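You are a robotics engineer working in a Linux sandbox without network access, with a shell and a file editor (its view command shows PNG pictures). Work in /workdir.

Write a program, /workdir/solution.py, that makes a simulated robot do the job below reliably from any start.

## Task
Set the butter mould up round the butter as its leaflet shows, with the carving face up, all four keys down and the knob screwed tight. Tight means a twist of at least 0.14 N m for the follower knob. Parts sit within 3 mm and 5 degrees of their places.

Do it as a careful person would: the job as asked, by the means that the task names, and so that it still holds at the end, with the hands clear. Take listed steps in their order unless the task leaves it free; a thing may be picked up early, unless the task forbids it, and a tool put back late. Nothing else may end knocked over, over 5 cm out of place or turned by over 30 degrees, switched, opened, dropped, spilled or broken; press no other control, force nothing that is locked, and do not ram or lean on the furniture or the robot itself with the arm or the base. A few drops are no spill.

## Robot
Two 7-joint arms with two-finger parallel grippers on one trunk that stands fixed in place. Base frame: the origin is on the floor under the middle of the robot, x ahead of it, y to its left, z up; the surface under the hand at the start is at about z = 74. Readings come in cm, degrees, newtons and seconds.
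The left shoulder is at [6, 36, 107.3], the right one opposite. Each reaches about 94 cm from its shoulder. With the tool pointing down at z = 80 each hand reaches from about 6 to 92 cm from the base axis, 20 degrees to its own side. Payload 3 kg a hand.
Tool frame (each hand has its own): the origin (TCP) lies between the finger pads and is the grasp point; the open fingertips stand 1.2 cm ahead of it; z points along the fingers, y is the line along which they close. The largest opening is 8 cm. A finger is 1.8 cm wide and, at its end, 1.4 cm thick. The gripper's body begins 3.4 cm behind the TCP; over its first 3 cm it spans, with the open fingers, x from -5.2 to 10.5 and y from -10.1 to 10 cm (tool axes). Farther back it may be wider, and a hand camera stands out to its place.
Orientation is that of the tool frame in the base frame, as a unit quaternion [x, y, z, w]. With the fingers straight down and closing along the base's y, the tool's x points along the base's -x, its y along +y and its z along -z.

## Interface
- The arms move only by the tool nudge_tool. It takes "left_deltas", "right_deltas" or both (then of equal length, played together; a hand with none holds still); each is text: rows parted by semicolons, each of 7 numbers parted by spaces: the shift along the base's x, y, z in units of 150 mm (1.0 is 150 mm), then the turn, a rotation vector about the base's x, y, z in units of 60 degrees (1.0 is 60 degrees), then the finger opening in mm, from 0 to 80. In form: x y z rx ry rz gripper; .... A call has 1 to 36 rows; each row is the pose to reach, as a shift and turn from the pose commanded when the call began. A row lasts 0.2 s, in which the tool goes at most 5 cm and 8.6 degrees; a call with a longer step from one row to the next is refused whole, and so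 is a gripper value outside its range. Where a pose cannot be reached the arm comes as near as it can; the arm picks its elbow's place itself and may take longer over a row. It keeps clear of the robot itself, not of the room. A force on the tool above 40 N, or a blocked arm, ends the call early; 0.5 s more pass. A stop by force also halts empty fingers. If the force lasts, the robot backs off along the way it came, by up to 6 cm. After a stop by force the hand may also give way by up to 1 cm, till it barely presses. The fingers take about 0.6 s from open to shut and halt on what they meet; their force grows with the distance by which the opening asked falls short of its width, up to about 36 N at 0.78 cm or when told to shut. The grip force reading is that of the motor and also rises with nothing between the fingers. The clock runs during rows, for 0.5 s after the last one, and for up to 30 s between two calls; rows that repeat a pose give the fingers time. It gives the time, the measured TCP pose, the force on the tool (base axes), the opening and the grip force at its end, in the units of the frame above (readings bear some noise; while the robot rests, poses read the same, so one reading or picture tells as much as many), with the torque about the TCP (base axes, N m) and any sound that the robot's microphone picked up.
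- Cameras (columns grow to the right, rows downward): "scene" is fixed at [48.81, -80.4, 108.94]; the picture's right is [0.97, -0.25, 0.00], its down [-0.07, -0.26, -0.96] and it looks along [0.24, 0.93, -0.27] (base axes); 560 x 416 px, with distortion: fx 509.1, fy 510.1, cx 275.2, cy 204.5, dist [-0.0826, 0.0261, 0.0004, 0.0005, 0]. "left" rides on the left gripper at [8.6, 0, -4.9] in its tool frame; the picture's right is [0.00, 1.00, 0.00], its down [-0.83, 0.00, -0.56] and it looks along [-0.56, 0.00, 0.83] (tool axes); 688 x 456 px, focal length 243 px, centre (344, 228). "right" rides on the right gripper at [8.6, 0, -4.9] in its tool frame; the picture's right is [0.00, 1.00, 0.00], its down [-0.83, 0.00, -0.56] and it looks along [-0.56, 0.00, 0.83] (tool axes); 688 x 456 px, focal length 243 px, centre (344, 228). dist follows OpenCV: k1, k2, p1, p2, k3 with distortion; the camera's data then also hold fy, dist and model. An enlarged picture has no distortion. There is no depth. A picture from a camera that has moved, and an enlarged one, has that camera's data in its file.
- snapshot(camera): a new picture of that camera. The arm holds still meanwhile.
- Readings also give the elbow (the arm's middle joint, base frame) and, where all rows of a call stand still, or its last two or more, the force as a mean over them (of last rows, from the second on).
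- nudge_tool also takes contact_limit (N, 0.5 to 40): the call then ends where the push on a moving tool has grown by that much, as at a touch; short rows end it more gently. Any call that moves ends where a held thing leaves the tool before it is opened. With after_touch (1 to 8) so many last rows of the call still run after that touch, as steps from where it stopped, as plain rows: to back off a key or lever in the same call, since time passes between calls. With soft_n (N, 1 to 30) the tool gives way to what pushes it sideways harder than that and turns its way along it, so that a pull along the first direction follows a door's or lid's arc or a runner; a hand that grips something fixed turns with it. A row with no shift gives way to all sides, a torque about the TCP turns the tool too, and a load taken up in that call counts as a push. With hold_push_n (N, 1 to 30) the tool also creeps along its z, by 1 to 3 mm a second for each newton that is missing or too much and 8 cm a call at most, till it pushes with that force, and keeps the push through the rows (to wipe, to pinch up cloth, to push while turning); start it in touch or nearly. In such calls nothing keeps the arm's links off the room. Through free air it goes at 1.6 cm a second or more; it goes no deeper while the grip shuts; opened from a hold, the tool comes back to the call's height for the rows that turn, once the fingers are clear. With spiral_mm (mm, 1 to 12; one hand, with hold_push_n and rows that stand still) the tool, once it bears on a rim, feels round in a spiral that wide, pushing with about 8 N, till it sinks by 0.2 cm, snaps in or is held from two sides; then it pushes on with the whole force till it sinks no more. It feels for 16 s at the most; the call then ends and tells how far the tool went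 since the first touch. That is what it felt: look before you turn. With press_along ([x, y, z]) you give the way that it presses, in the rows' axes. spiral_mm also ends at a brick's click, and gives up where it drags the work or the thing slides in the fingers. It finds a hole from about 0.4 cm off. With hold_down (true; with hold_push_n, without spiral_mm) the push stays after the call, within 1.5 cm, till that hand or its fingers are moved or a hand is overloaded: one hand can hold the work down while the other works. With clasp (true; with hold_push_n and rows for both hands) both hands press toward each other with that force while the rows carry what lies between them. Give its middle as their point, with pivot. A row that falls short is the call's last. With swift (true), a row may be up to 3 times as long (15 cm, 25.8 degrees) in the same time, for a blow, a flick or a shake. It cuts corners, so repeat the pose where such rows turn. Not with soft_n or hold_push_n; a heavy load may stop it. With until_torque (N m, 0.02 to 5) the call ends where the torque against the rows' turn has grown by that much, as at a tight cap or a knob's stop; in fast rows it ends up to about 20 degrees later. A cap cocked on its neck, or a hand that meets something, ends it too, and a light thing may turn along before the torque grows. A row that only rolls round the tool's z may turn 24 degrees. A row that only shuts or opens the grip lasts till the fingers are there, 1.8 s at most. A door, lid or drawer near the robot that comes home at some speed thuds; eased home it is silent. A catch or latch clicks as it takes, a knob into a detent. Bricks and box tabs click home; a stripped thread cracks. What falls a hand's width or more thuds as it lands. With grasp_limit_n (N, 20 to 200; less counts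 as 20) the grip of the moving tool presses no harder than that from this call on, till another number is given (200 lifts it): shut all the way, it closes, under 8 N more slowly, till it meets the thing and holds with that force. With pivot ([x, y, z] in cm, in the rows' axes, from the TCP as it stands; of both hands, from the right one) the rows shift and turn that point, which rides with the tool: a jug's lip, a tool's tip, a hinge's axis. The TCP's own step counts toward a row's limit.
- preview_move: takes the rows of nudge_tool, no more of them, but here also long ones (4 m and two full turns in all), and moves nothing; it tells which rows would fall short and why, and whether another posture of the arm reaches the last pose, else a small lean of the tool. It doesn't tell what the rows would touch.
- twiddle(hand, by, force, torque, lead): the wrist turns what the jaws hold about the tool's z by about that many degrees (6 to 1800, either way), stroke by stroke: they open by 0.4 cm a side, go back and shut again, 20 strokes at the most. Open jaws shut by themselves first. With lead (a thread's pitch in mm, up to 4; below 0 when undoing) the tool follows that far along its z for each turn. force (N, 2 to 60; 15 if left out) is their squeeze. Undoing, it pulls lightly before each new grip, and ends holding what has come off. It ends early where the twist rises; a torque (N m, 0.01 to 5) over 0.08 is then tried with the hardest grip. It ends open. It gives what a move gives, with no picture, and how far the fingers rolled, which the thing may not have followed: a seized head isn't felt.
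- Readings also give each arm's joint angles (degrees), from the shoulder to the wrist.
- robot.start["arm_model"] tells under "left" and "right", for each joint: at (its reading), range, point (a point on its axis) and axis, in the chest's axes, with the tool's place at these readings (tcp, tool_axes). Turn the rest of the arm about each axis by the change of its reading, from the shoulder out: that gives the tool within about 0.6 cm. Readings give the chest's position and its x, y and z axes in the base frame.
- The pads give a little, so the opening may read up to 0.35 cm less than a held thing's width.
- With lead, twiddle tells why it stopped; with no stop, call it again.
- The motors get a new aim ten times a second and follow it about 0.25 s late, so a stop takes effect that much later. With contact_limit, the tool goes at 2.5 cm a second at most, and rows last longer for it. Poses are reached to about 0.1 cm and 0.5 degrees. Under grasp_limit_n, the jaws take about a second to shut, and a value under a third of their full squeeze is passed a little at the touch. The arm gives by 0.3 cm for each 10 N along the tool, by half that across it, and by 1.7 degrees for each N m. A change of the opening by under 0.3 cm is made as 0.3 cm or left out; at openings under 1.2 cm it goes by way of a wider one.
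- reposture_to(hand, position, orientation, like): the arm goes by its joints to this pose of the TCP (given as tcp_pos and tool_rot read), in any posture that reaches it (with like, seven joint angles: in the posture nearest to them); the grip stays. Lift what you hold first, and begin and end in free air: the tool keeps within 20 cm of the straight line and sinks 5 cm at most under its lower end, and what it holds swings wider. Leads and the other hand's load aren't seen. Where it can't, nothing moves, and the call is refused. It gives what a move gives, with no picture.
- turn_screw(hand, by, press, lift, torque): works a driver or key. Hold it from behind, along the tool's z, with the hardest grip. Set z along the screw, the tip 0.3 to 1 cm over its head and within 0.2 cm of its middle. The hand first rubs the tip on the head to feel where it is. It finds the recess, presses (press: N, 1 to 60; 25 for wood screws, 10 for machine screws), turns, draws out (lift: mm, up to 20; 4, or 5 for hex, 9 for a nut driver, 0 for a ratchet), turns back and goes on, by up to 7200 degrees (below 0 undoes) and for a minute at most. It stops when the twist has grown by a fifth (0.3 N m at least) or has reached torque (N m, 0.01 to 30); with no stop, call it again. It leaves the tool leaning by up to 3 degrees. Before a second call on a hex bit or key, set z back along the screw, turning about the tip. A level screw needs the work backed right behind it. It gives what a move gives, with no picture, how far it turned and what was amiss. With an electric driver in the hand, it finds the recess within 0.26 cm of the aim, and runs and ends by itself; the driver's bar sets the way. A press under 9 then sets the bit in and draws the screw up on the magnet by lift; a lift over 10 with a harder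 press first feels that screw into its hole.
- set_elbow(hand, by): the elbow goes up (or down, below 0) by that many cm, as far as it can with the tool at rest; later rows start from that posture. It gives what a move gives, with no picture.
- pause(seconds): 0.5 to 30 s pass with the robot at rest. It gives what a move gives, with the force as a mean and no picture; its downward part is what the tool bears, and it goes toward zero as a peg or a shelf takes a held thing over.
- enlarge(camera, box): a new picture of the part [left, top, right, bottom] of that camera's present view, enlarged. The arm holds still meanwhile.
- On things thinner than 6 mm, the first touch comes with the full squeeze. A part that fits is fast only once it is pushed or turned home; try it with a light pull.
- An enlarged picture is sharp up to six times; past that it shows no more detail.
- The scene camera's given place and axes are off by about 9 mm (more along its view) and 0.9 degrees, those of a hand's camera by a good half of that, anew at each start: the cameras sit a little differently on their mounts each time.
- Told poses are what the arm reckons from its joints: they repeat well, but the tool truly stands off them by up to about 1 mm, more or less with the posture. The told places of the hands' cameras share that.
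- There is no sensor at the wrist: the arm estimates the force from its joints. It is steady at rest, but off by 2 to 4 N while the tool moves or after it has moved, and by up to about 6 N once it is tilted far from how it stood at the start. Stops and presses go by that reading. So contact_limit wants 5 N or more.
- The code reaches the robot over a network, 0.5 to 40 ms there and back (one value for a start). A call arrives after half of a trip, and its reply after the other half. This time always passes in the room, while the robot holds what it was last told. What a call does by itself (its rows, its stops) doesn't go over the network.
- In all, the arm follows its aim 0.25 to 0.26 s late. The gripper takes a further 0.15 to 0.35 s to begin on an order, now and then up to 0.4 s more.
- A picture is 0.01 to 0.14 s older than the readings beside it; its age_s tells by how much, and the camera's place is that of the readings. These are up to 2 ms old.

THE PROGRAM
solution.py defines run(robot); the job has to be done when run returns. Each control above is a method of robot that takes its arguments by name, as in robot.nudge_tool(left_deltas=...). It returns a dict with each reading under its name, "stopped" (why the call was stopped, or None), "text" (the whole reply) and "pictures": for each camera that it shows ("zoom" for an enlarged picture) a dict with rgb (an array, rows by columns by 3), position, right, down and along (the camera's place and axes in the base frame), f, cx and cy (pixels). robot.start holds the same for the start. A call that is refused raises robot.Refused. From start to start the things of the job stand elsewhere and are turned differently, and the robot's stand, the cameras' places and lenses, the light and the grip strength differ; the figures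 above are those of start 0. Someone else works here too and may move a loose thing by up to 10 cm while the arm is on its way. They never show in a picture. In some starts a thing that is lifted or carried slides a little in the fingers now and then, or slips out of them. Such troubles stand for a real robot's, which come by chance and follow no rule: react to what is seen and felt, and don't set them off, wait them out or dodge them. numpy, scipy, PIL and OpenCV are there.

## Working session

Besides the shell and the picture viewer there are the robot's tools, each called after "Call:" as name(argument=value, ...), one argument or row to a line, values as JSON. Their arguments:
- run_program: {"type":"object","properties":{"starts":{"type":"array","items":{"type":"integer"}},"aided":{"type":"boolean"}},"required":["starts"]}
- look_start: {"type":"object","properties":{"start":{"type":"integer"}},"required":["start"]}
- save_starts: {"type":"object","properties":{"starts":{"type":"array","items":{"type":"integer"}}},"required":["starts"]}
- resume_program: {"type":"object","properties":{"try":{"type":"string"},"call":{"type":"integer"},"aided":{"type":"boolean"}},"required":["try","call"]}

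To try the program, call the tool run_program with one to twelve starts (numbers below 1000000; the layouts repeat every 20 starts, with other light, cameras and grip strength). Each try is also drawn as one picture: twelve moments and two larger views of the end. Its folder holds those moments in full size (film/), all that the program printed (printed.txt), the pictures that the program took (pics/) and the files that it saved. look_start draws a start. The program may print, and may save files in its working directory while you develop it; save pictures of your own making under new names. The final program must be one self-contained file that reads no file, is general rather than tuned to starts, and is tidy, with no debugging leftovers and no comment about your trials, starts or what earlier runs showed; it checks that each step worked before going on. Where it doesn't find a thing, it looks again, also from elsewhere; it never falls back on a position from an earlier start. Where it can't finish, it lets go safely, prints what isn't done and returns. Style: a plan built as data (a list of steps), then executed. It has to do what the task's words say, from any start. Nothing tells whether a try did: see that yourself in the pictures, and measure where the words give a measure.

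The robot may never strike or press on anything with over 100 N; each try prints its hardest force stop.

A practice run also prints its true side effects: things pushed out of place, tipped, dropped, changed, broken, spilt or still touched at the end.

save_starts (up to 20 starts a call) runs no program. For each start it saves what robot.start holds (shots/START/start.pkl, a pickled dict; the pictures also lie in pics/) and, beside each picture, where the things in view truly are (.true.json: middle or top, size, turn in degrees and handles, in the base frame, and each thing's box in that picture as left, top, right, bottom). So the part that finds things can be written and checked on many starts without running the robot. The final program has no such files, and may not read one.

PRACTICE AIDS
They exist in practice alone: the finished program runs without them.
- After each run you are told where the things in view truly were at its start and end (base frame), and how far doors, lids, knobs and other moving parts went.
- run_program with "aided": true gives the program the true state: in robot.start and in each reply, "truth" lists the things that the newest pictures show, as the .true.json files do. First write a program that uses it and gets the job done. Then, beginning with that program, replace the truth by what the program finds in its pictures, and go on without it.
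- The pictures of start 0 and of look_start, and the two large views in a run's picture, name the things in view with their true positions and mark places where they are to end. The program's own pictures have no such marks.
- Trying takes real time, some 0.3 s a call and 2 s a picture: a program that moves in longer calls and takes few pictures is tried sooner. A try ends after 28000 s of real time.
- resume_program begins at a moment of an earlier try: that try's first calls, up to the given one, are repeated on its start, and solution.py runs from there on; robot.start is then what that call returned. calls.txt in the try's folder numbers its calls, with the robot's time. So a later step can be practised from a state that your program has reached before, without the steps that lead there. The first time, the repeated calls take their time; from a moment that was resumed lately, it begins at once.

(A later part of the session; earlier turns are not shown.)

```bash
cd /workdir && wc -l src/*.py dev/*.py && cat src/a_geom.py src/b_parts.py
```

```text
   218 src/a_geom.py
   150 src/b_parts.py
   327 src/c_vision.py
   203 src/d_arm.py
   213 src/e_grasp.py
   190 src/f_bench.py
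   379 src/g_job.py
    37 src/h_run.py
    42 dev/base.py
    29 dev/dims.py
    32 dev/e1.py
    25 dev/e2.py
    66 dev/e3.py
     6 dev/ed.py
    22 dev/feas.py
    85 dev/hooks.py
    10 dev/lay.py
    15 dev/m1.py
    68 dev/m2.py
    33 dev/m3.py
    11 dev/m4.py
    14 dev/q.py
    25 dev/resume.py
    15 dev/show.py
    26 dev/surv.py
    17 dev/t1.py
    12 dev/t2.py
    60 dev/vt.py
    17 dev/x0.py
    15 dev/x1.py
    38 dev/x2.py
    26 dev/x3.py
  2426 total
"""Sets up the butter mould: ends, print plate, butter, sides, keys, follower, knob.

Lengths are in cm and angles in degrees unless a name says otherwise. A pose is a 4x4 matrix.
"""
import collections
import contextlib
import itertools

import cv2
import numpy as np
from scipy.ndimage import maximum_filter
from scipy.spatial import ConvexHull
from scipy.spatial.transform import Rotation

X, Y, Z = np.eye(3)
TABLE = 74.0


# ---------------------------------------------------------------- poses

def rot(axis, degrees):
    return Rotation.from_rotvec(np.radians(degrees) * np.asarray(axis, float)).as_matrix()


def rotvec(R):
    """Rotation vector in degrees."""
    return Rotation.from_matrix(R).as_rotvec(degrees=True)


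def pose(p=(0, 0, 0), R=np.eye(3)):
    T = np.eye(4)
    T[:3, :3], T[:3, 3] = R, p
    return T


def flat(x, y, z, yaw=0.0):
    return pose((x, y, z), rot(Z, yaw))


def inv(T):
    return pose(-T[:3, :3].T @ T[:3, 3], T[:3, :3].T)


def apply(T, points):
    return np.asarray(points, float) @ T[:3, :3].T + T[:3, 3]


def shifted(T, by):
    return pose(T[:3, 3] + by, T[:3, :3])


def moved(T, step):
    """T shifted by step[:3] and turned about its own origin by step[3:], in base axes."""
    return pose(T[:3, 3] + step[:3], rot(step[3:], 1.0) @ T[:3, :3])


def step_between(A, B):
    return np.r_[B[:3, 3] - A[:3, 3], rotvec(B[:3, :3] @ A[:3, :3].T)]


def yaw_of(T):
    return np.degrees(np.arctan2(T[1, 0], T[0, 0]))


def tilt_of(T):
    return np.degrees(np.arccos(np.clip(T[2, 2], -1, 1)))


def unit(v):
    v = np.asarray(v, float)
    return v / np.maximum(np.linalg.norm(v, axis=-1, keepdims=True), 1e-12)


def size(v):
    return float(np.linalg.norm(v))


# ---------------------------------------------------------------- shapes

class Solid:
    """A convex piece, given by points on its hull."""

    def __init__(self, points):
        self.hull = ConvexHull(np.asarray(points, float))
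        self.corners = self.hull.points[self.hull.vertices]
        _, first = np.unique(self.hull.equations.round(4) + 0.0, axis=0, return_index=True)
        self.planes = self.hull.equations[first]
        self.centre = (self.corners.min(0) + self.corners.max(0)) / 2
        self.radius = np.linalg.norm(self.corners - self.centre, axis=1).max()

    def distance(self, points):
        """Signed distance; a little too small off edges and corners."""
        return (points @ self.planes[:, :3].T + self.planes[:, 3]).max(-1)

    def edges(self):
        hull = self.hull
        for i, others in enumerate(hull.neighbors):
            for k, j in enumerate(others):
                n1, n2 = hull.equations[i, :3], hull.equations[j, :3]
                if i < j and n1 @ n2 < 0.9999:
                    a, b = hull.points[np.delete(hull.simplices[i], k)]
                    yield a, b, n1, n2

    def hides(self, eye, points, margin):
        """Which of the points lie behind this piece, grown by the margin, as seen from the eye."""
        rays = points - eye
        reach = np.linalg.norm(rays, axis=1)
        rays = rays / reach[:, None]
        off = self.centre - eye
        near = np.flatnonzero(off @ off - (rays @ off) ** 2 < (self.radius + 2 * margin) ** 2)
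        slope = rays[near] @ self.planes[:, :3].T
        slope[np.abs(slope) < 1e-9] = 1e-9
        t = (margin - self.planes[:, :3] @ eye - self.planes[:, 3]) / slope
        enter = np.where(slope < 0, t, 0).max(1)
        leave = np.minimum(np.where(slope > 0, t, 1e9).min(1), reach[near])
        hidden = np.zeros(len(points), bool)
        hidden[near] = leave - enter > 0.06
        return hidden


def span(v):
    return (-v, v) if np.isscalar(v) else v


def corners(x, y, z):
    """Corners of a box; a single number stands for the span from minus to plus it."""
    return np.array(list(itertools.product(span(x), span(y), span(z))), float)


def box(x, y, z):
    return Solid(corners(x, y, z))


def rounded_box(x, y, z, radius):
    inner = corners(*[(span(v)[0] + radius, span(v)[1] - radius) for v in (x, y, z)])
    ball = unit([d for d in itertools.product((0, 0.58, 1), repeat=3) if max(d) == 1])
    return Solid([c + radius * np.sign(c - inner.mean(0)) * d for c in inner for d in ball])


def circle(radius, z, n=24):
    a = np.arange(n) * 2 * np.pi / n
    return np.c_[radius * np.cos(a), radius * np.sin(a), np.full(n, z)]


def lathe(*profile):
    return Solid(np.vstack([circle(r, z) for r, z in profile]))


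class Shape:
    """Convex pieces, and points along the edges that a picture of them can show."""

    def __init__(self, solids, spacing, marks=()):
        self.solids = solids
        self.corners = np.vstack([s.corners for s in solids])
        self.centre = (self.corners.min(0) + self.corners.max(0)) / 2
        self.radius = np.linalg.norm(self.corners - self.centre, axis=1).max()
        self.inner = np.vstack([(s.corners + s.centre) / 2 for s in solids])
        rows = []
        edges = [e for s in solids for e in s.edges()]
        for a, b, n1, n2 in edges:
            rows += [np.r_[p, unit(b - a), n1, n2, w] for p, w in self._along(a, b, spacing)]
        rows = np.array(rows)
        rows = rows[self._on_crease(rows[:, :3], rows[:, 3:6]) | (np.sum(rows[:, 6:9] * rows[:, 9:12], 1) > 0.82)]
        for loop, normal in marks:
            for a, b in zip(loop, np.roll(loop, -1, 0)):
                rows = np.vstack([rows] + [np.r_[p, unit(b - a), normal, -normal, w] for p, w in self._along(a, b, spacing)])
        rows = rows[np.sort(np.unique(rows[:, :3].round(3) + 0.0, axis=0, return_index=True)[1])]
        self.points, self.tangents, self.n1, self.n2 = rows[:, :12].reshape(-1, 4, 3).transpose(1, 0, 2)
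        self.weights = rows[:, 12]
        self.smooth = np.sum(self.n1 * self.n2, 1) > 0.82

    @staticmethod
    def _along(a, b, spacing):
        n = max(1, round(size(b - a) / spacing))
        return [(a + (b - a) * (k + 0.5) / n, min(1.0, size(b - a) / n / spacing)) for k in range(n)]

    def _on_crease(self, points, tangents):
        """False where two pieces join flush, so that no edge shows."""
        u = unit(np.cross(tangents, [0.31, 0.53, 0.79]))
        v = np.cross(tangents, u)
        ring = circle(0.01, 0, 48)
        probes = points[:, None] + ring[:, :1] * u[:, None] + ring[:, 1:2] * v[:, None]
        share = (self.distance(probes) < 1e-6).mean(1)
        return (np.abs(share - 0.5) > 0.05) & (share < 0.95)

    def distance(self, points):
        return np.min([s.distance(points) for s in self.solids], axis=0)

    def hides(self, eye, points, margin=0.0):
        return np.any([s.hides(eye, points, margin) for s in self.solids], axis=0)

    def outline(self, eye):
        """Indices of the edge points that the eye sees, were nothing else in the way."""
        rays = self.points - eye
        rim = np.sum(rays * self.n1, 1) * np.sum(rays * self.n2, 1) < 0
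        index = np.flatnonzero(rim | ~self.smooth)
        return index[~self.hides(eye, self.points[index])]


def clearance(these, those, enough=3.0):
    """The gap between two lists of (shape, pose), up to enough; below zero where they overlap."""
    gap = enough
    for (a, A), (b, B) in itertools.product(these, those):
        if size(apply(A, a.centre) - apply(B, b.centre)) - a.radius - b.radius < gap:
            for first, second, T in ((a, b, inv(B) @ A), (b, a, inv(A) @ B)):
                points = apply(T, first.points)
                points = points[np.linalg.norm(points - second.centre, axis=1) < second.radius + gap]
                gap = min(gap, second.distance(points).min(initial=gap))
    return gap


def lowest(these):
    return min(apply(T, shape.corners)[:, 2].min() for shape, T in these)


def resting(shape, R, spot):
    """The pose of a shape so turned that has its middle over the spot and its lowest point level with it."""
    return pose(spot - np.r_[(R @ shape.centre)[:2], (shape.corners @ R[2]).min()], R)


# ---------------------------------------------------------------- the parts
# Each has its origin in the middle of its foot and its x along the mould's length.

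def sole_shape():
    solids = [box(12, 9.2, (0, 1.8)), box(6.98, 3.01, (1.8, 2.5))]
    for s in (-1, 1):
        solids += [box(12, (3.01 * s, 9.2 * s), (1.8, 2.8)), box((8.82 * s, 12 * s), 3.01, (1.8, 2.8))]
    return Shape(solids, 0.6)


def end_shape():
    solids = [Solid(np.vstack([corners(0.9, 3.0, (0.2, 7.4)), corners(0.7, 2.8, (0, 0.2))]))]
    z = (4.4, 6.2)
    for s in (-1, 1):
        solids += [box(0.9, (3.0 * s, 4.47 * s), z), box((0.42 * s, 0.9 * s), (4.47, 5.31), z),
                   box((0.42 * s, 0.9 * s), (-4.47, -5.31), z),
                   Solid(np.vstack([corners(0.9, (5.31 * s, 6.2 * s), z), corners(0.6, (6.2 * s, 6.6 * s), (4.7, 5.9))]))]
    return Shape(solids, 0.35)


def side_shape():
    z = (3.3, 5.3)
    solids = [box(10.8, 0.7, (0, z[0])), box(10.8, 0.7, (z[1], 6.4)), box(6.9, 0.7, z)]
    solids += [box((8.9 * s, 10.8 * s), 0.7, z) for s in (-1, 1)]
    return Shape(solids, 0.5)


def key_shape():
    shaft = Solid(np.vstack([corners(0.4, 0.4, (0.25, 2.8)), corners(0.2, 0.2, (0, 0.25))]))
    return Shape([shaft, rounded_box(1.1, 0.4, (2.8, 5.6), 0.12)], 0.25)


def plate_shape():
    def leaf(stalk, tip, width):
        a, b = np.r_[stalk, 1.15], np.r_[tip, 1.15]
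        aside = width * unit(np.cross(Z, b - a))
        sides = ((0, 0), (0.3, 0.9), (0.62, 0.95), (1, 0), (0.62, -0.95), (0.3, -0.9))
        return np.array([a + (b - a) * u + aside * v for u, v in sides]), Z

    marks = [leaf(0.35 * d, 2.1 * d, 0.4) for d in circle(1, 0, 8)[:, :2]]
    marks += [leaf((s * x, 0), (s * (x + 1.05), t * 1.03), 0.31)
              for x in (2.45, 3.33, 4.2, 5.08) for s in (-1, 1) for t in (-1, 1)]
    return Shape([box(6.89, 2.9, (0, 1.11))], 0.5, marks)


def butter_shape(width=5.4):
    return Shape([rounded_box(6.5, width / 2, (0, 4.2), 0.4)], 0.5)


def follower_shape():
    stud = lathe((0.3, 2.4), (0.3, 3.2), (0.2, 3.3))
    ridge_foot = corners(5.0, 1.1, (1.06, 1.06))[[0, 2, 6, 4]]
    return Shape([box(6.85, 2.9, (0, 1.05)), rounded_box(5.0, 1.1, (0.8, 2.4), 0.15), stud], 0.5, [(ridge_foot, Z)])


def knob_shape():
    foot = lathe((1.1, 0), (1.2, 0.1), (1.2, 1.0), (1.02, 1.6))
    head = lathe((1.02, 1.6), (1.72, 2.3), (1.8, 2.5), (1.78, 3.7), (1.6, 4.05), (1.25, 4.25), (0.5, 4.4))
    return Shape([foot, head], 0.3, [(circle(0.48, 0, 12), -Z)])


def leaflet_shape():
    return Shape([Solid(np.vstack([corners(21, (0, 0.3), (0, 0.05)), corners(21, (13.4, 13.7), (26.45, 26.5))]))], 1.0)


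UPRIGHT = (np.eye(3), 180)


class Kind:
    """What a sort of thing is like: its shape, the hue that sets a patch of it off, and how it may rest.

    A rest is an orientation, and the range of headings (from that one on) over which it looks different.
    """

    def __init__(self, shape, hue, contrast, patch=None, rests=(UPRIGHT,)):
        self.shape, self.hue, self.contrast, self.rests = shape, hue, contrast, rests
        self.patch = shape.corners if patch is None else patch


KINDS = {
    "sole": Kind(sole_shape(), "red", 0.08),
    "rack": Kind(Shape([box(12.5, 14.5, (0, 1.8))], 0.8), "blue", 0.3),
    "board": Kind(Shape([box(9, 14.5, (0, 1.2))], 0.8), "blue", 0.3),
    "leaflet": Kind(leaflet_shape(), "white", 0.25, corners(21, (0, 2), (0, 4)), [(rot(Z, -130), 80)]),
    "end": Kind(end_shape(), "red", 0.15, corners(0.9, 3, (0, 7.4)), [UPRIGHT, (rot(Y, 90), 360)]),
    "side": Kind(side_shape(), "red", np.inf, rests=[UPRIGHT, (rot(X, 90), 360)]),
    "key": Kind(key_shape(), "dark", 0.6, corners(1.1, 0.4, (2.8, 5.6)), [UPRIGHT, (rot(X, 90), 360)]),
    "plate": Kind(plate_shape(), "dark", 0.25, corners(6, 1, 1.15 + np.array([0, 0.01]))),
    "butter": Kind(butter_shape(), "yellow", 0.2),
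    "follower": Kind(follower_shape(), "red", 0.12, corners(5, 1.1, (1.05, 2.4))),
    "knob": Kind(knob_shape(), "red", 0.15, rests=[(np.eye(3), 1), (rot(X, 85), 360), (rot(X, 180), 1)]),
}

SQUEEZED_BUTTER = butter_shape(5.18)
FITTINGS = ("sole", "rack", "board", "leaflet")

# Where the parts stand in their rack, and where they belong on the sole.
RACK_SLOTS = {"end": [flat(x, -5.5, 0.8) for x in (-3, -9)],
              "side": [flat(0, y, 0.8) for y in (6.5, 12)],
              "key": [flat(x, y, 0.4) for y in (-5, 0) for x in (9.5, 3.5)]}
PLACES = {"end": [flat(x, 0, 1.8) for x in (-7.9, 7.9)],
          "plate": [flat(0, 0, 2.5)],
          "butter": [flat(0, 0, 3.7)],
          "side": [flat(0, y, 2.8) for y in (-3.72, 3.72)],
          "key": [flat(x, y, 5.2) for x in (-7.9, 7.9) for y in (-4.89, 4.89)],
          "follower": [flat(0, 0, 7.9)],
          "knob": [flat(0, 0, 10.5)]}


class Thing:
    def __init__(self, kind, T):
        self.kind, self.shape, self.T = kind, KINDS[kind].shape, T
        self.riders = []

    def move_to(self, T):
        """The riders, which are the parts that sit in this thing, go along."""
        for rider in self.riders:
            rider.T = T @ inv(self.T) @ rider.T
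        self.T = T

    @property
    def p(self):
        return self.T[:3, 3]

    @property
    def centre(self):
        return apply(self.T, self.shape.centre)


def bodies(things):
    return [(t.shape, t.T) for t in things]


# ---------------------------------------------------------------- the gripper, in its tool frame

FINGER = Shape([Solid(np.vstack([corners(0.9, (0, 1.5), (-0.7, 0.9)), corners(0.6, (0, 1.5), (0.9, 1.2))])),
                Solid(np.vstack([corners(0.9, (0.9, 1.5), (-0.8, -0.7)), corners(1.1, (1.6, 2.7), (-3.0, -2.5))])),
                box(1.1, (0.2, 2.7), (-3.5, -2.9))], 0.5)
PALM = Shape([box(2.4, 10.2, (-12, -3.4)), box((-5.2, -2.4), 1.8, (-8.8, -4.8)), lathe((5, -26), (5, -10.5))], 0.8)
CAMERA = Shape([Solid([(x, y, z) for y in (-1.5, 1.5) for x, z in ((9.6, -4.2), (11.5, -7.2), (7.2, -5.8), (3, -11))])], 0.8)


def fingers(tool, gap):
    return [(FINGER, tool @ pose((0, s * gap / 2, 0), rot(Z, 90 - 90 * s))) for s in (1, -1)]


def gripper(tool, gap):
    return fingers(tool, gap) + [(PALM, tool), (CAMERA, tool)]
```

```bash
cd /workdir && cat src/c_vision.py
```

```text
# ---------------------------------------------------------------- seeing

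COARSE, FINE = (0.8, 0.5, 0.25, 0.1, 0.05), (0.3, 0.15, 0.08, 0.05)
GAMMA = 2.2


class Mount:
    """How a hand's camera truly sits, as a correction to its told pose (in the camera's axes)."""

    def __init__(self):
        self.error, self.known = np.zeros(6), False


class View:
    """One picture of a hand's camera; the blockers are the robot's own parts that may be in it."""

    def __init__(self, picture, mount, blockers):
        axes = Rotation.from_matrix(np.array([picture[k] for k in ("right", "down", "along")]).T).as_matrix()
        self.told = pose(picture["position"], axes)
        self.f, self.middle = picture["f"], np.array([picture["cx"], picture["cy"]]) - 0.5
        self.rgb = np.asarray(picture["rgb"])[..., :3]
        self.smooth = cv2.GaussianBlur(self.rgb.astype(np.float32), (0, 0), 0.8)
        self.mount, self.blockers = mount, blockers
        self.error = np.zeros(6)

    @property
    def T(self):
        return self.told @ moved(np.eye(4), self.mount.error + self.error)

    @property
    def eye(self):
        return self.T[:3, 3]

    def project(self, points):
        q = apply(inv(self.T), points)
        return q[..., :2] / np.maximum(q[..., 2:], 0.1) * self.f + self.middle

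    def shows(self, points, others=(), margin=4):
        """Which points are in the picture and behind neither the fingers nor the other things."""
        pixels = self.project(points)
        seen = np.all((pixels > margin) & (pixels < np.array(self.rgb.shape[1::-1]) - 1 - margin), axis=1)
        for blockers, grown in ((bodies(others), 0.0), (self.blockers, 0.15)):
            for shape, T in blockers:
                seen[seen] = ~shape.hides(apply(inv(T), self.eye), apply(inv(T), points[seen]), grown)
        return seen

    def edge_points(self, thing, others=()):
        index = thing.shape.outline(apply(inv(thing.T), self.eye))
        return index[self.shows(apply(thing.T, thing.shape.points[index]), [t for t in others if t is not thing])]

    def across(self, points, tangents):
        """Pixels of edge points, and the unit normals of their edges in the picture."""
        pixels = self.project(points)
        along = unit(self.project(points + 0.01 * tangents) - pixels)
        return pixels, along[..., ::-1] * [-1, 1]

    def edge_strength(self, pixels, normals, reach):
        """Offsets along the normals, how much of an edge lies at each (0 to 1), and how steeply the light changes there."""
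        offsets = np.arange(-reach - 1, reach + 1.01, 0.5)
        line = pixels[:, None] + offsets[:, None] * normals[:, None]
        colours = 0
        for aside in (-2.0, 0.0, 2.0):
            at = (line + aside * (normals[:, ::-1] * [1, -1])[:, None]).astype(np.float32)
            colours = colours + cv2.remap(self.smooth, at[..., 0], at[..., 1], cv2.INTER_LINEAR,
                                          borderMode=cv2.BORDER_REPLICATE) / 3
        level = cv2.blur(colours, (13, 1))[:, 1:-1] + 12
        strength = np.linalg.norm(contrast((colours[:, 2:] - colours[:, :-2]) / level), axis=-1)
        return offsets[1:-1], strength, strength * level.mean(-1) * (colours[:, 1:-1].mean(-1) + 1) ** (GAMMA - 1)


def contrast(change):
    """Relative changes of red, green and blue as one of brightness and two of hue, which count more."""
    return change @ np.array([[0.4, 2.0, 0.0], [0.4, -2.0, -1.0], [0.2, 0.0, 1.0]], np.float32)


def match_edges(view, thing, index, tolerance):
    """For each edge point the likeliest edge of the picture: its pixel, normal and weight."""
    points = apply(thing.T, thing.shape.points[index])
    pixels, normals = view.across(points, thing.shape.tangents[index] @ thing.T[:3, :3].T)
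    scale = view.f / np.linalg.norm(points - view.eye, axis=1)
    sigma = np.maximum(tolerance * scale, 1.2)
    offsets, strength, steepness = view.edge_strength(pixels, normals, min(40, np.ceil(2.5 * sigma.max())))
    before, here, after = strength[:, :-2], strength[:, 1:-1], strength[:, 2:]
    merit = (here >= before) * (here > after) * here ** 2 / (here ** 2 + 0.05 ** 2) * here ** 0.25
    merit = merit * np.exp(-0.5 * (offsets[1:-1] / sigma[:, None]) ** 2)
    k = (np.arange(len(index)), merit.argmax(1))
    a, b, c = [np.log(steepness[k[0], k[1] + i] + 1e-9) for i in range(3)]
    offset = offsets[1:-1][k[1]] + np.clip(0.25 * (a - c) / np.minimum(a - 2 * b + c, -1e-9), -1, 1)
    weight = here[k] ** 2 / (here[k] ** 2 + 0.04 ** 2) * (merit[k] > 0.01)
    return pixels + offset[:, None] * normals, normals, weight * thing.shape.weights[index], sigma


class Prior:
    """What is known of a thing's pose before a fit: its spread along and about the given axes."""

    def __init__(self, T, shift, turn, axes=np.eye(3)):
        self.T = T
        frame = np.kron(np.eye(2), axes)
        self.information = frame @ np.diag(np.r_[np.broadcast_to(shift, 3), np.broadcast_to(turn, 3)] ** -2.0) @ frame.T


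def on_table(thing, spread, slack=1.0):
    """The prior of a thing that lies flat on the table; the slack allows for a camera that is not calibrated."""
    return Prior(flat(*thing.p[:2], TABLE, yaw_of(thing.T)), (spread, spread, 0.08 * slack), (0.15 * slack, 0.15 * slack, 8 * spread))


def seated(thing):
    """The prior of a part that stands in its seat, with a little play."""
    return Prior(thing.T, (0.1, 0.1, 0.003), (0.03, 0.03, 0.5))


def fit(views, priors, others=(), tolerances=FINE, calibrate=False):
    """Moves the things (the keys of priors, with their riders) until their edges lie on those of the pictures.

    With several views each may shift by the arm's error; with calibrate the cameras' mounts are fitted too.
    Returns for each thing and rider how many of its visible edge points were found, and their number.
    """
    carriers = {t: carrier for carrier in priors for t in [carrier] + carrier.riders}
    scene = list(carriers) + [t for t in others if t not in carriers]
    spreads = {v: np.repeat([0.04, 0.06], 3) for v in views if len(views) > 1}
    spreads.update({v.mount: np.repeat([0.5, 0.6], 3) for v in views if calibrate})
    slot = {x: slice(6 * i, 6 * i + 6) for i, x in enumerate(list(priors) + list(spreads))}
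    for stage, tolerance in enumerate(tolerances):
        if stage % 2 == 0:
            visible = {(v, t): v.edge_points(t, scene) for v in views for t in carriers}
        for _ in range(2):
            matches = [(v, t, i) + match_edges(v, t, i, tolerance) for (v, t), i in visible.items() if len(i)]
            for _ in range(3):
                support = fit_step(matches, carriers, priors, spreads, slot)
    return support


def fit_step(matches, carriers, priors, spreads, slot):
    H, g = np.zeros((6 * len(slot),) * 2), np.zeros(6 * len(slot))
    support = {t: np.zeros(2) for t in carriers}
    for view, thing, index, pixels, normals, weight, sigma in matches:
        T = view.T
        points = apply(thing.T, thing.shape.points[index])
        q = apply(inv(T), points)
        miss = np.sum((pixels - view.project(points)) * normals, 1)
        pull = np.c_[normals, -np.sum(normals * q[:, :2], 1) / q[:, 2]] * view.f / q[:, 2:]
        push = pull @ T[:3, :3].T
        J = np.zeros((len(index), len(g)))
        J[:, slot[carriers[thing]]] = np.c_[push, np.radians(np.cross(points - carriers[thing].p, push))]
        for x in (view, view.mount):
            if x in slot:
                J[:, slot[x]] = -np.c_[pull, np.radians(np.cross(q, pull))]
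        w = weight / (1 + (miss / (0.6 * sigma)) ** 2) ** 2 / np.maximum(sigma, 1.5) ** 2
        H += J.T @ (J * w[:, None])
        g += J.T @ (w * miss)
        support[thing] += np.sum(weight * (np.abs(miss) < 0.9 * sigma)), thing.shape.weights[index].sum()
    for thing, prior in priors.items():
        H[slot[thing], slot[thing]] += prior.information
        g[slot[thing]] += prior.information @ step_between(thing.T, prior.T)
    for x, spread in spreads.items():
        H[slot[x], slot[x]] += np.diag(spread ** -2.0)
        g[slot[x]] -= x.error / spread ** 2
    step = np.linalg.solve(H, g)
    for thing in priors:
        thing.move_to(moved(thing.T, step[slot[thing]]))
    for x in spreads:
        x.error = x.error + step[slot[x]]
    return support


def share_found(*supports):
    """The share of the visible edges that were found; too few of them count against it."""
    hits, count = np.sum(supports, axis=0)
    return hits / max(count, 20.0)


def hue_of(rgb, name):
    r, g, b = np.moveaxis(np.log(rgb + 4), -1, 0)
    return {"red": r - g - 0.6 * (g - b), "yellow": g - b - 1.6 * np.maximum(r - g, 0), "dark": -g,
            "blue": np.clip(b - r, -0.3, 0.2), "white": np.minimum(r, b)}[name]


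def onto_level(points, eye, z):
    """Where the rays from the eye through the points meet the level z."""
    return eye + (points - eye) * ((z - eye[2]) / np.minimum(points[..., 2:] - eye[2], -0.1))


def patch_probes(kind, T, eye):
    """Points that the eye sees within the thing's coloured patch, and points just around it."""
    patch = apply(T, KINDS[kind].patch)
    ring = onto_level(patch, eye, patch[:, 2].mean())
    ring = ring[ConvexHull(ring[:, :2], qhull_options="QJ").vertices]
    ring = np.vstack([ring, ring[:1]])
    run = np.r_[0, np.cumsum(np.linalg.norm(np.diff(ring, axis=0), axis=1))]
    ring = np.array([np.interp(np.linspace(0, run[-1], 16, endpoint=False), run, c) for c in ring.T]).T
    outward = unit(np.cross(np.roll(ring, -1, 0) - np.roll(ring, 1, 0), Z))
    return ring + (ring.mean(0) - ring) * np.tile([0.3, 0.6], 8)[:, None], ring + 0.8 * outward


def hue_merit(view, thing):
    """From -1 to 1: how well the thing's hue stands out from what lies around it; None where too little of it shows."""
    kind, levels = KINDS[thing.kind], []
    for points in patch_probes(thing.kind, thing.T, view.eye):
        u, v = view.project(points[view.shows(points)]).round().astype(int).T
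        if len(u) < 4:
            return None
        levels.append(hue_of(view.smooth[v, u], kind.hue).mean())
    return float(np.clip((levels[0] - levels[1]) / kind.contrast, -1, 1))


class Overhead:
    """A view redrawn as a map of a part of the table, in which a shape can be slid about."""

    CELL, STRIDE, MARGIN, DIRECTIONS = 0.2, 0.4, 16.0, 12

    def __init__(self, view, middle, reach, known):
        self.view, self.eye, self.middle = view, view.eye, np.r_[middle[:2], TABLE]
        self.shifts = [np.arange(-r, r + 0.01, self.STRIDE) for r in reach]
        self.half = np.add(reach, self.MARGIN)
        xs, ys = [np.arange(-half, half, self.CELL) for half in self.half]
        grid = self.middle + xs[:, None, None] * X + ys[None, :, None] * Y
        pixels = view.project(grid).astype(np.float32)
        detail = max(0.8, 0.4 * self.CELL * view.f / size(self.middle - self.eye))
        picture = cv2.GaussianBlur(view.rgb.astype(np.float32), (0, 0), detail)
        self.rgb = cv2.remap(picture, pixels[..., 0], pixels[..., 1], cv2.INTER_LINEAR, borderMode=cv2.BORDER_REPLICATE)
        coarse = grid[::3, ::3]
        seen = view.shows(coarse.reshape(-1, 3)).reshape(coarse.shape[:2])
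        self.seen = seen.repeat(3, 0).repeat(3, 1)[:len(xs), :len(ys)]
        level = cv2.blur(self.rgb, (5, 5)) + 12
        dx, dy = [contrast(np.gradient(self.rgb, axis=k) / level) for k in (0, 1)]
        angles = np.arange(self.DIRECTIONS) * np.pi / self.DIRECTIONS
        change = np.array([np.linalg.norm(dx * float(np.cos(a)) + dy * float(np.sin(a)), axis=-1) for a in angles])
        change = np.maximum(change - 1.5 * np.roll(change, self.DIRECTIONS // 2, 0), 0)
        edges = np.array([cv2.blur(cv2.dilate(c / (c + 0.05), np.ones((3, 3))), (3, 3)) for c in change])
        self.edges = np.where(self.seen & ~self.explained(known), edges, 0.2).astype(np.float32)

    def cells(self, points, k, shifts):
        """The map's rows (k = 0) or columns in which the points show, for each of their shifts along that axis."""
        scale = (TABLE - self.eye[2]) / np.minimum(points[:, 2:] - self.eye[2], -0.1)
        at = self.eye[k] + (points[:, k:k + 1] + shifts - self.eye[k]) * scale - self.middle[k] + self.half[k]
        return np.clip(at / self.CELL + 0.5, 0, self.seen.shape[k] - 1).astype(int)

    def directions(self, points, tangents):
        along = onto_level(points + 0.01 * tangents, self.eye, 0) - onto_level(points, self.eye, 0)
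        return np.round(np.arctan2(along[:, 0], -along[:, 1]) * self.DIRECTIONS / np.pi).astype(int) % self.DIRECTIONS

    def explained(self, known):
        """For each direction, the cells that hold an edge of a known thing."""
        taken = np.zeros((self.DIRECTIONS,) + self.seen.shape, bool)
        for thing in known:
            index = self.view.edge_points(thing, known)
            points = apply(thing.T, thing.shape.points[index])
            direction = self.directions(points, thing.shape.tangents[index] @ thing.T[:3, :3].T)
            taken[direction, self.cells(points, 0, 0)[:, 0], self.cells(points, 1, 0)[:, 0]] = True
        return maximum_filter(taken, (3, 5, 5), mode=("wrap", "nearest", "nearest"))

    def gather(self, maps, which, points):
        """The mean of the maps at the points, for every shift of the points."""
        rows, columns = [self.cells(points, k, self.shifts[k]) for k in (0, 1)]
        return sum(maps[w][a][:, b] for w, a, b in zip(which, rows, columns)) / len(points)

    def candidates(self, name, rests):
        """Yields a score and a pose for the best places of that kind of thing, lying on the table."""
        kind, shape = KINDS[name], KINDS[name].shape
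        hue = hue_of(self.rgb, kind.hue)
        hue = np.where(self.seen, hue, np.median(hue))[None]
        for rest, headings in rests:
            poses, best, which = [], -np.inf, 0
            for yaw in np.arange(0, headings, np.clip(45 / shape.radius, 3, 15)):
                R = rot(Z, yaw) @ rest
                T = resting(shape, R, self.middle)
                index = shape.outline(apply(inv(T), self.eye))
                share = np.cumsum(shape.weights[index] * np.where(apply(T, shape.points[index])[:, 2] < TABLE + 10, 1, 0.01))
                index = index[np.searchsorted(share, np.linspace(0, share[-1], 70, endpoint=False))]
                points = apply(T, shape.points[index])
                inside, around = [self.gather(hue, [0] * 16, p) for p in patch_probes(name, T, self.eye)]
                score = self.gather(self.edges, self.directions(points, shape.tangents[index] @ R.T), points)
                score += 0.25 * np.clip((inside - around) / kind.contrast, -1, 1)
                best, which = np.maximum(score, best), np.where(score > best, len(poses), which)
                poses.append(T)
            for i, j in np.argwhere(best == maximum_filter(best, 5)):
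                yield best[i, j], shifted(poses[which[i, j]], (self.shifts[0][i], self.shifts[1][j], 0))


def raised_onto(thing, eye, others):
    """The pose of a thing on the table, moved toward the eye until it lies on whatever stands there."""
    shifts = np.arange(10, -0.1, -0.2)[:, None] * (eye - thing.centre) / (eye[2] - thing.centre[2])
    feet = np.r_[thing.centre[:2], TABLE - 0.01] + shifts
    inside = np.any([feet[:, 2] < TABLE] + [t.shape.distance(apply(inv(t.T), feet)) < 0 for t in others], axis=0)
    return shifted(thing.T, shifts[inside.argmax()])


def settle(views, thing, others):
    """Fits a roughly placed thing; returns how sure it is that it lies there (about 0 to 1)."""
    slack = 1.0 if views[0].mount.known else 8.0
    prior = on_table(thing, 1.5, slack) if thing.kind in FITTINGS else Prior(thing.T, (1.5, 1.5, 0.8), (8, 8, 15))
    share = share_found(*fit(views, {thing: prior}, others, COARSE).values())
    merits = [merit for merit in (hue_merit(v, thing) for v in views) if merit is not None]
    hue = np.mean(merits or 0.0) if np.isfinite(KINDS[thing.kind].contrast) else 0.7
    inner = apply(thing.T, thing.shape.inner)
    clash = np.any([inner[:, 2] < TABLE] + [t.shape.distance(apply(inv(t.T), inner)) < 0 for t in others if t is not thing], axis=0)
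    return 0.75 * share + 0.25 * hue - 0.5 * max(0.0, clash.mean() - 0.3)


def refine(views, thing, others):
    """Like settle, but where the fit stays poor it begins again from a little aside."""
    start, results = thing.T, []
    toward_eye = unit(views[0].eye - thing.centre)
    for aside in [0 * X] + [s * 0.8 * d for d in (X, Y, toward_eye, 2 * toward_eye) for s in (-1, 1)]:
        thing.move_to(shifted(start, aside))
        results.append((settle(views, thing, others), thing.T))
        if results[-1][0] > 0.82:
            break
    sureness, T = max(results, key=lambda result: result[0])
    thing.move_to(T)
    return sureness


def search(view, name, middle, reach, others, rests=None, tries=8):
    """The likeliest things of that kind within reach (along x and y) of the middle, each with how sure it is."""
    found = Overhead(view, middle, reach, others).candidates(name, rests or KINDS[name].rests)
    results, twins = [], [t for t in others if t.kind == name]
    for _, T in sorted(found, key=lambda candidate: -candidate[0])[:tries]:
        thing = Thing(name, T)
        if name not in FITTINGS:
            thing.T = raised_onto(thing, view.eye, others)
        sureness = settle([view], thing, others)
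        if all(size(thing.centre - t.centre) > 1 for t in twins):
            results.append((sureness, thing))
    return sorted(results, key=lambda result: -result[0])
```

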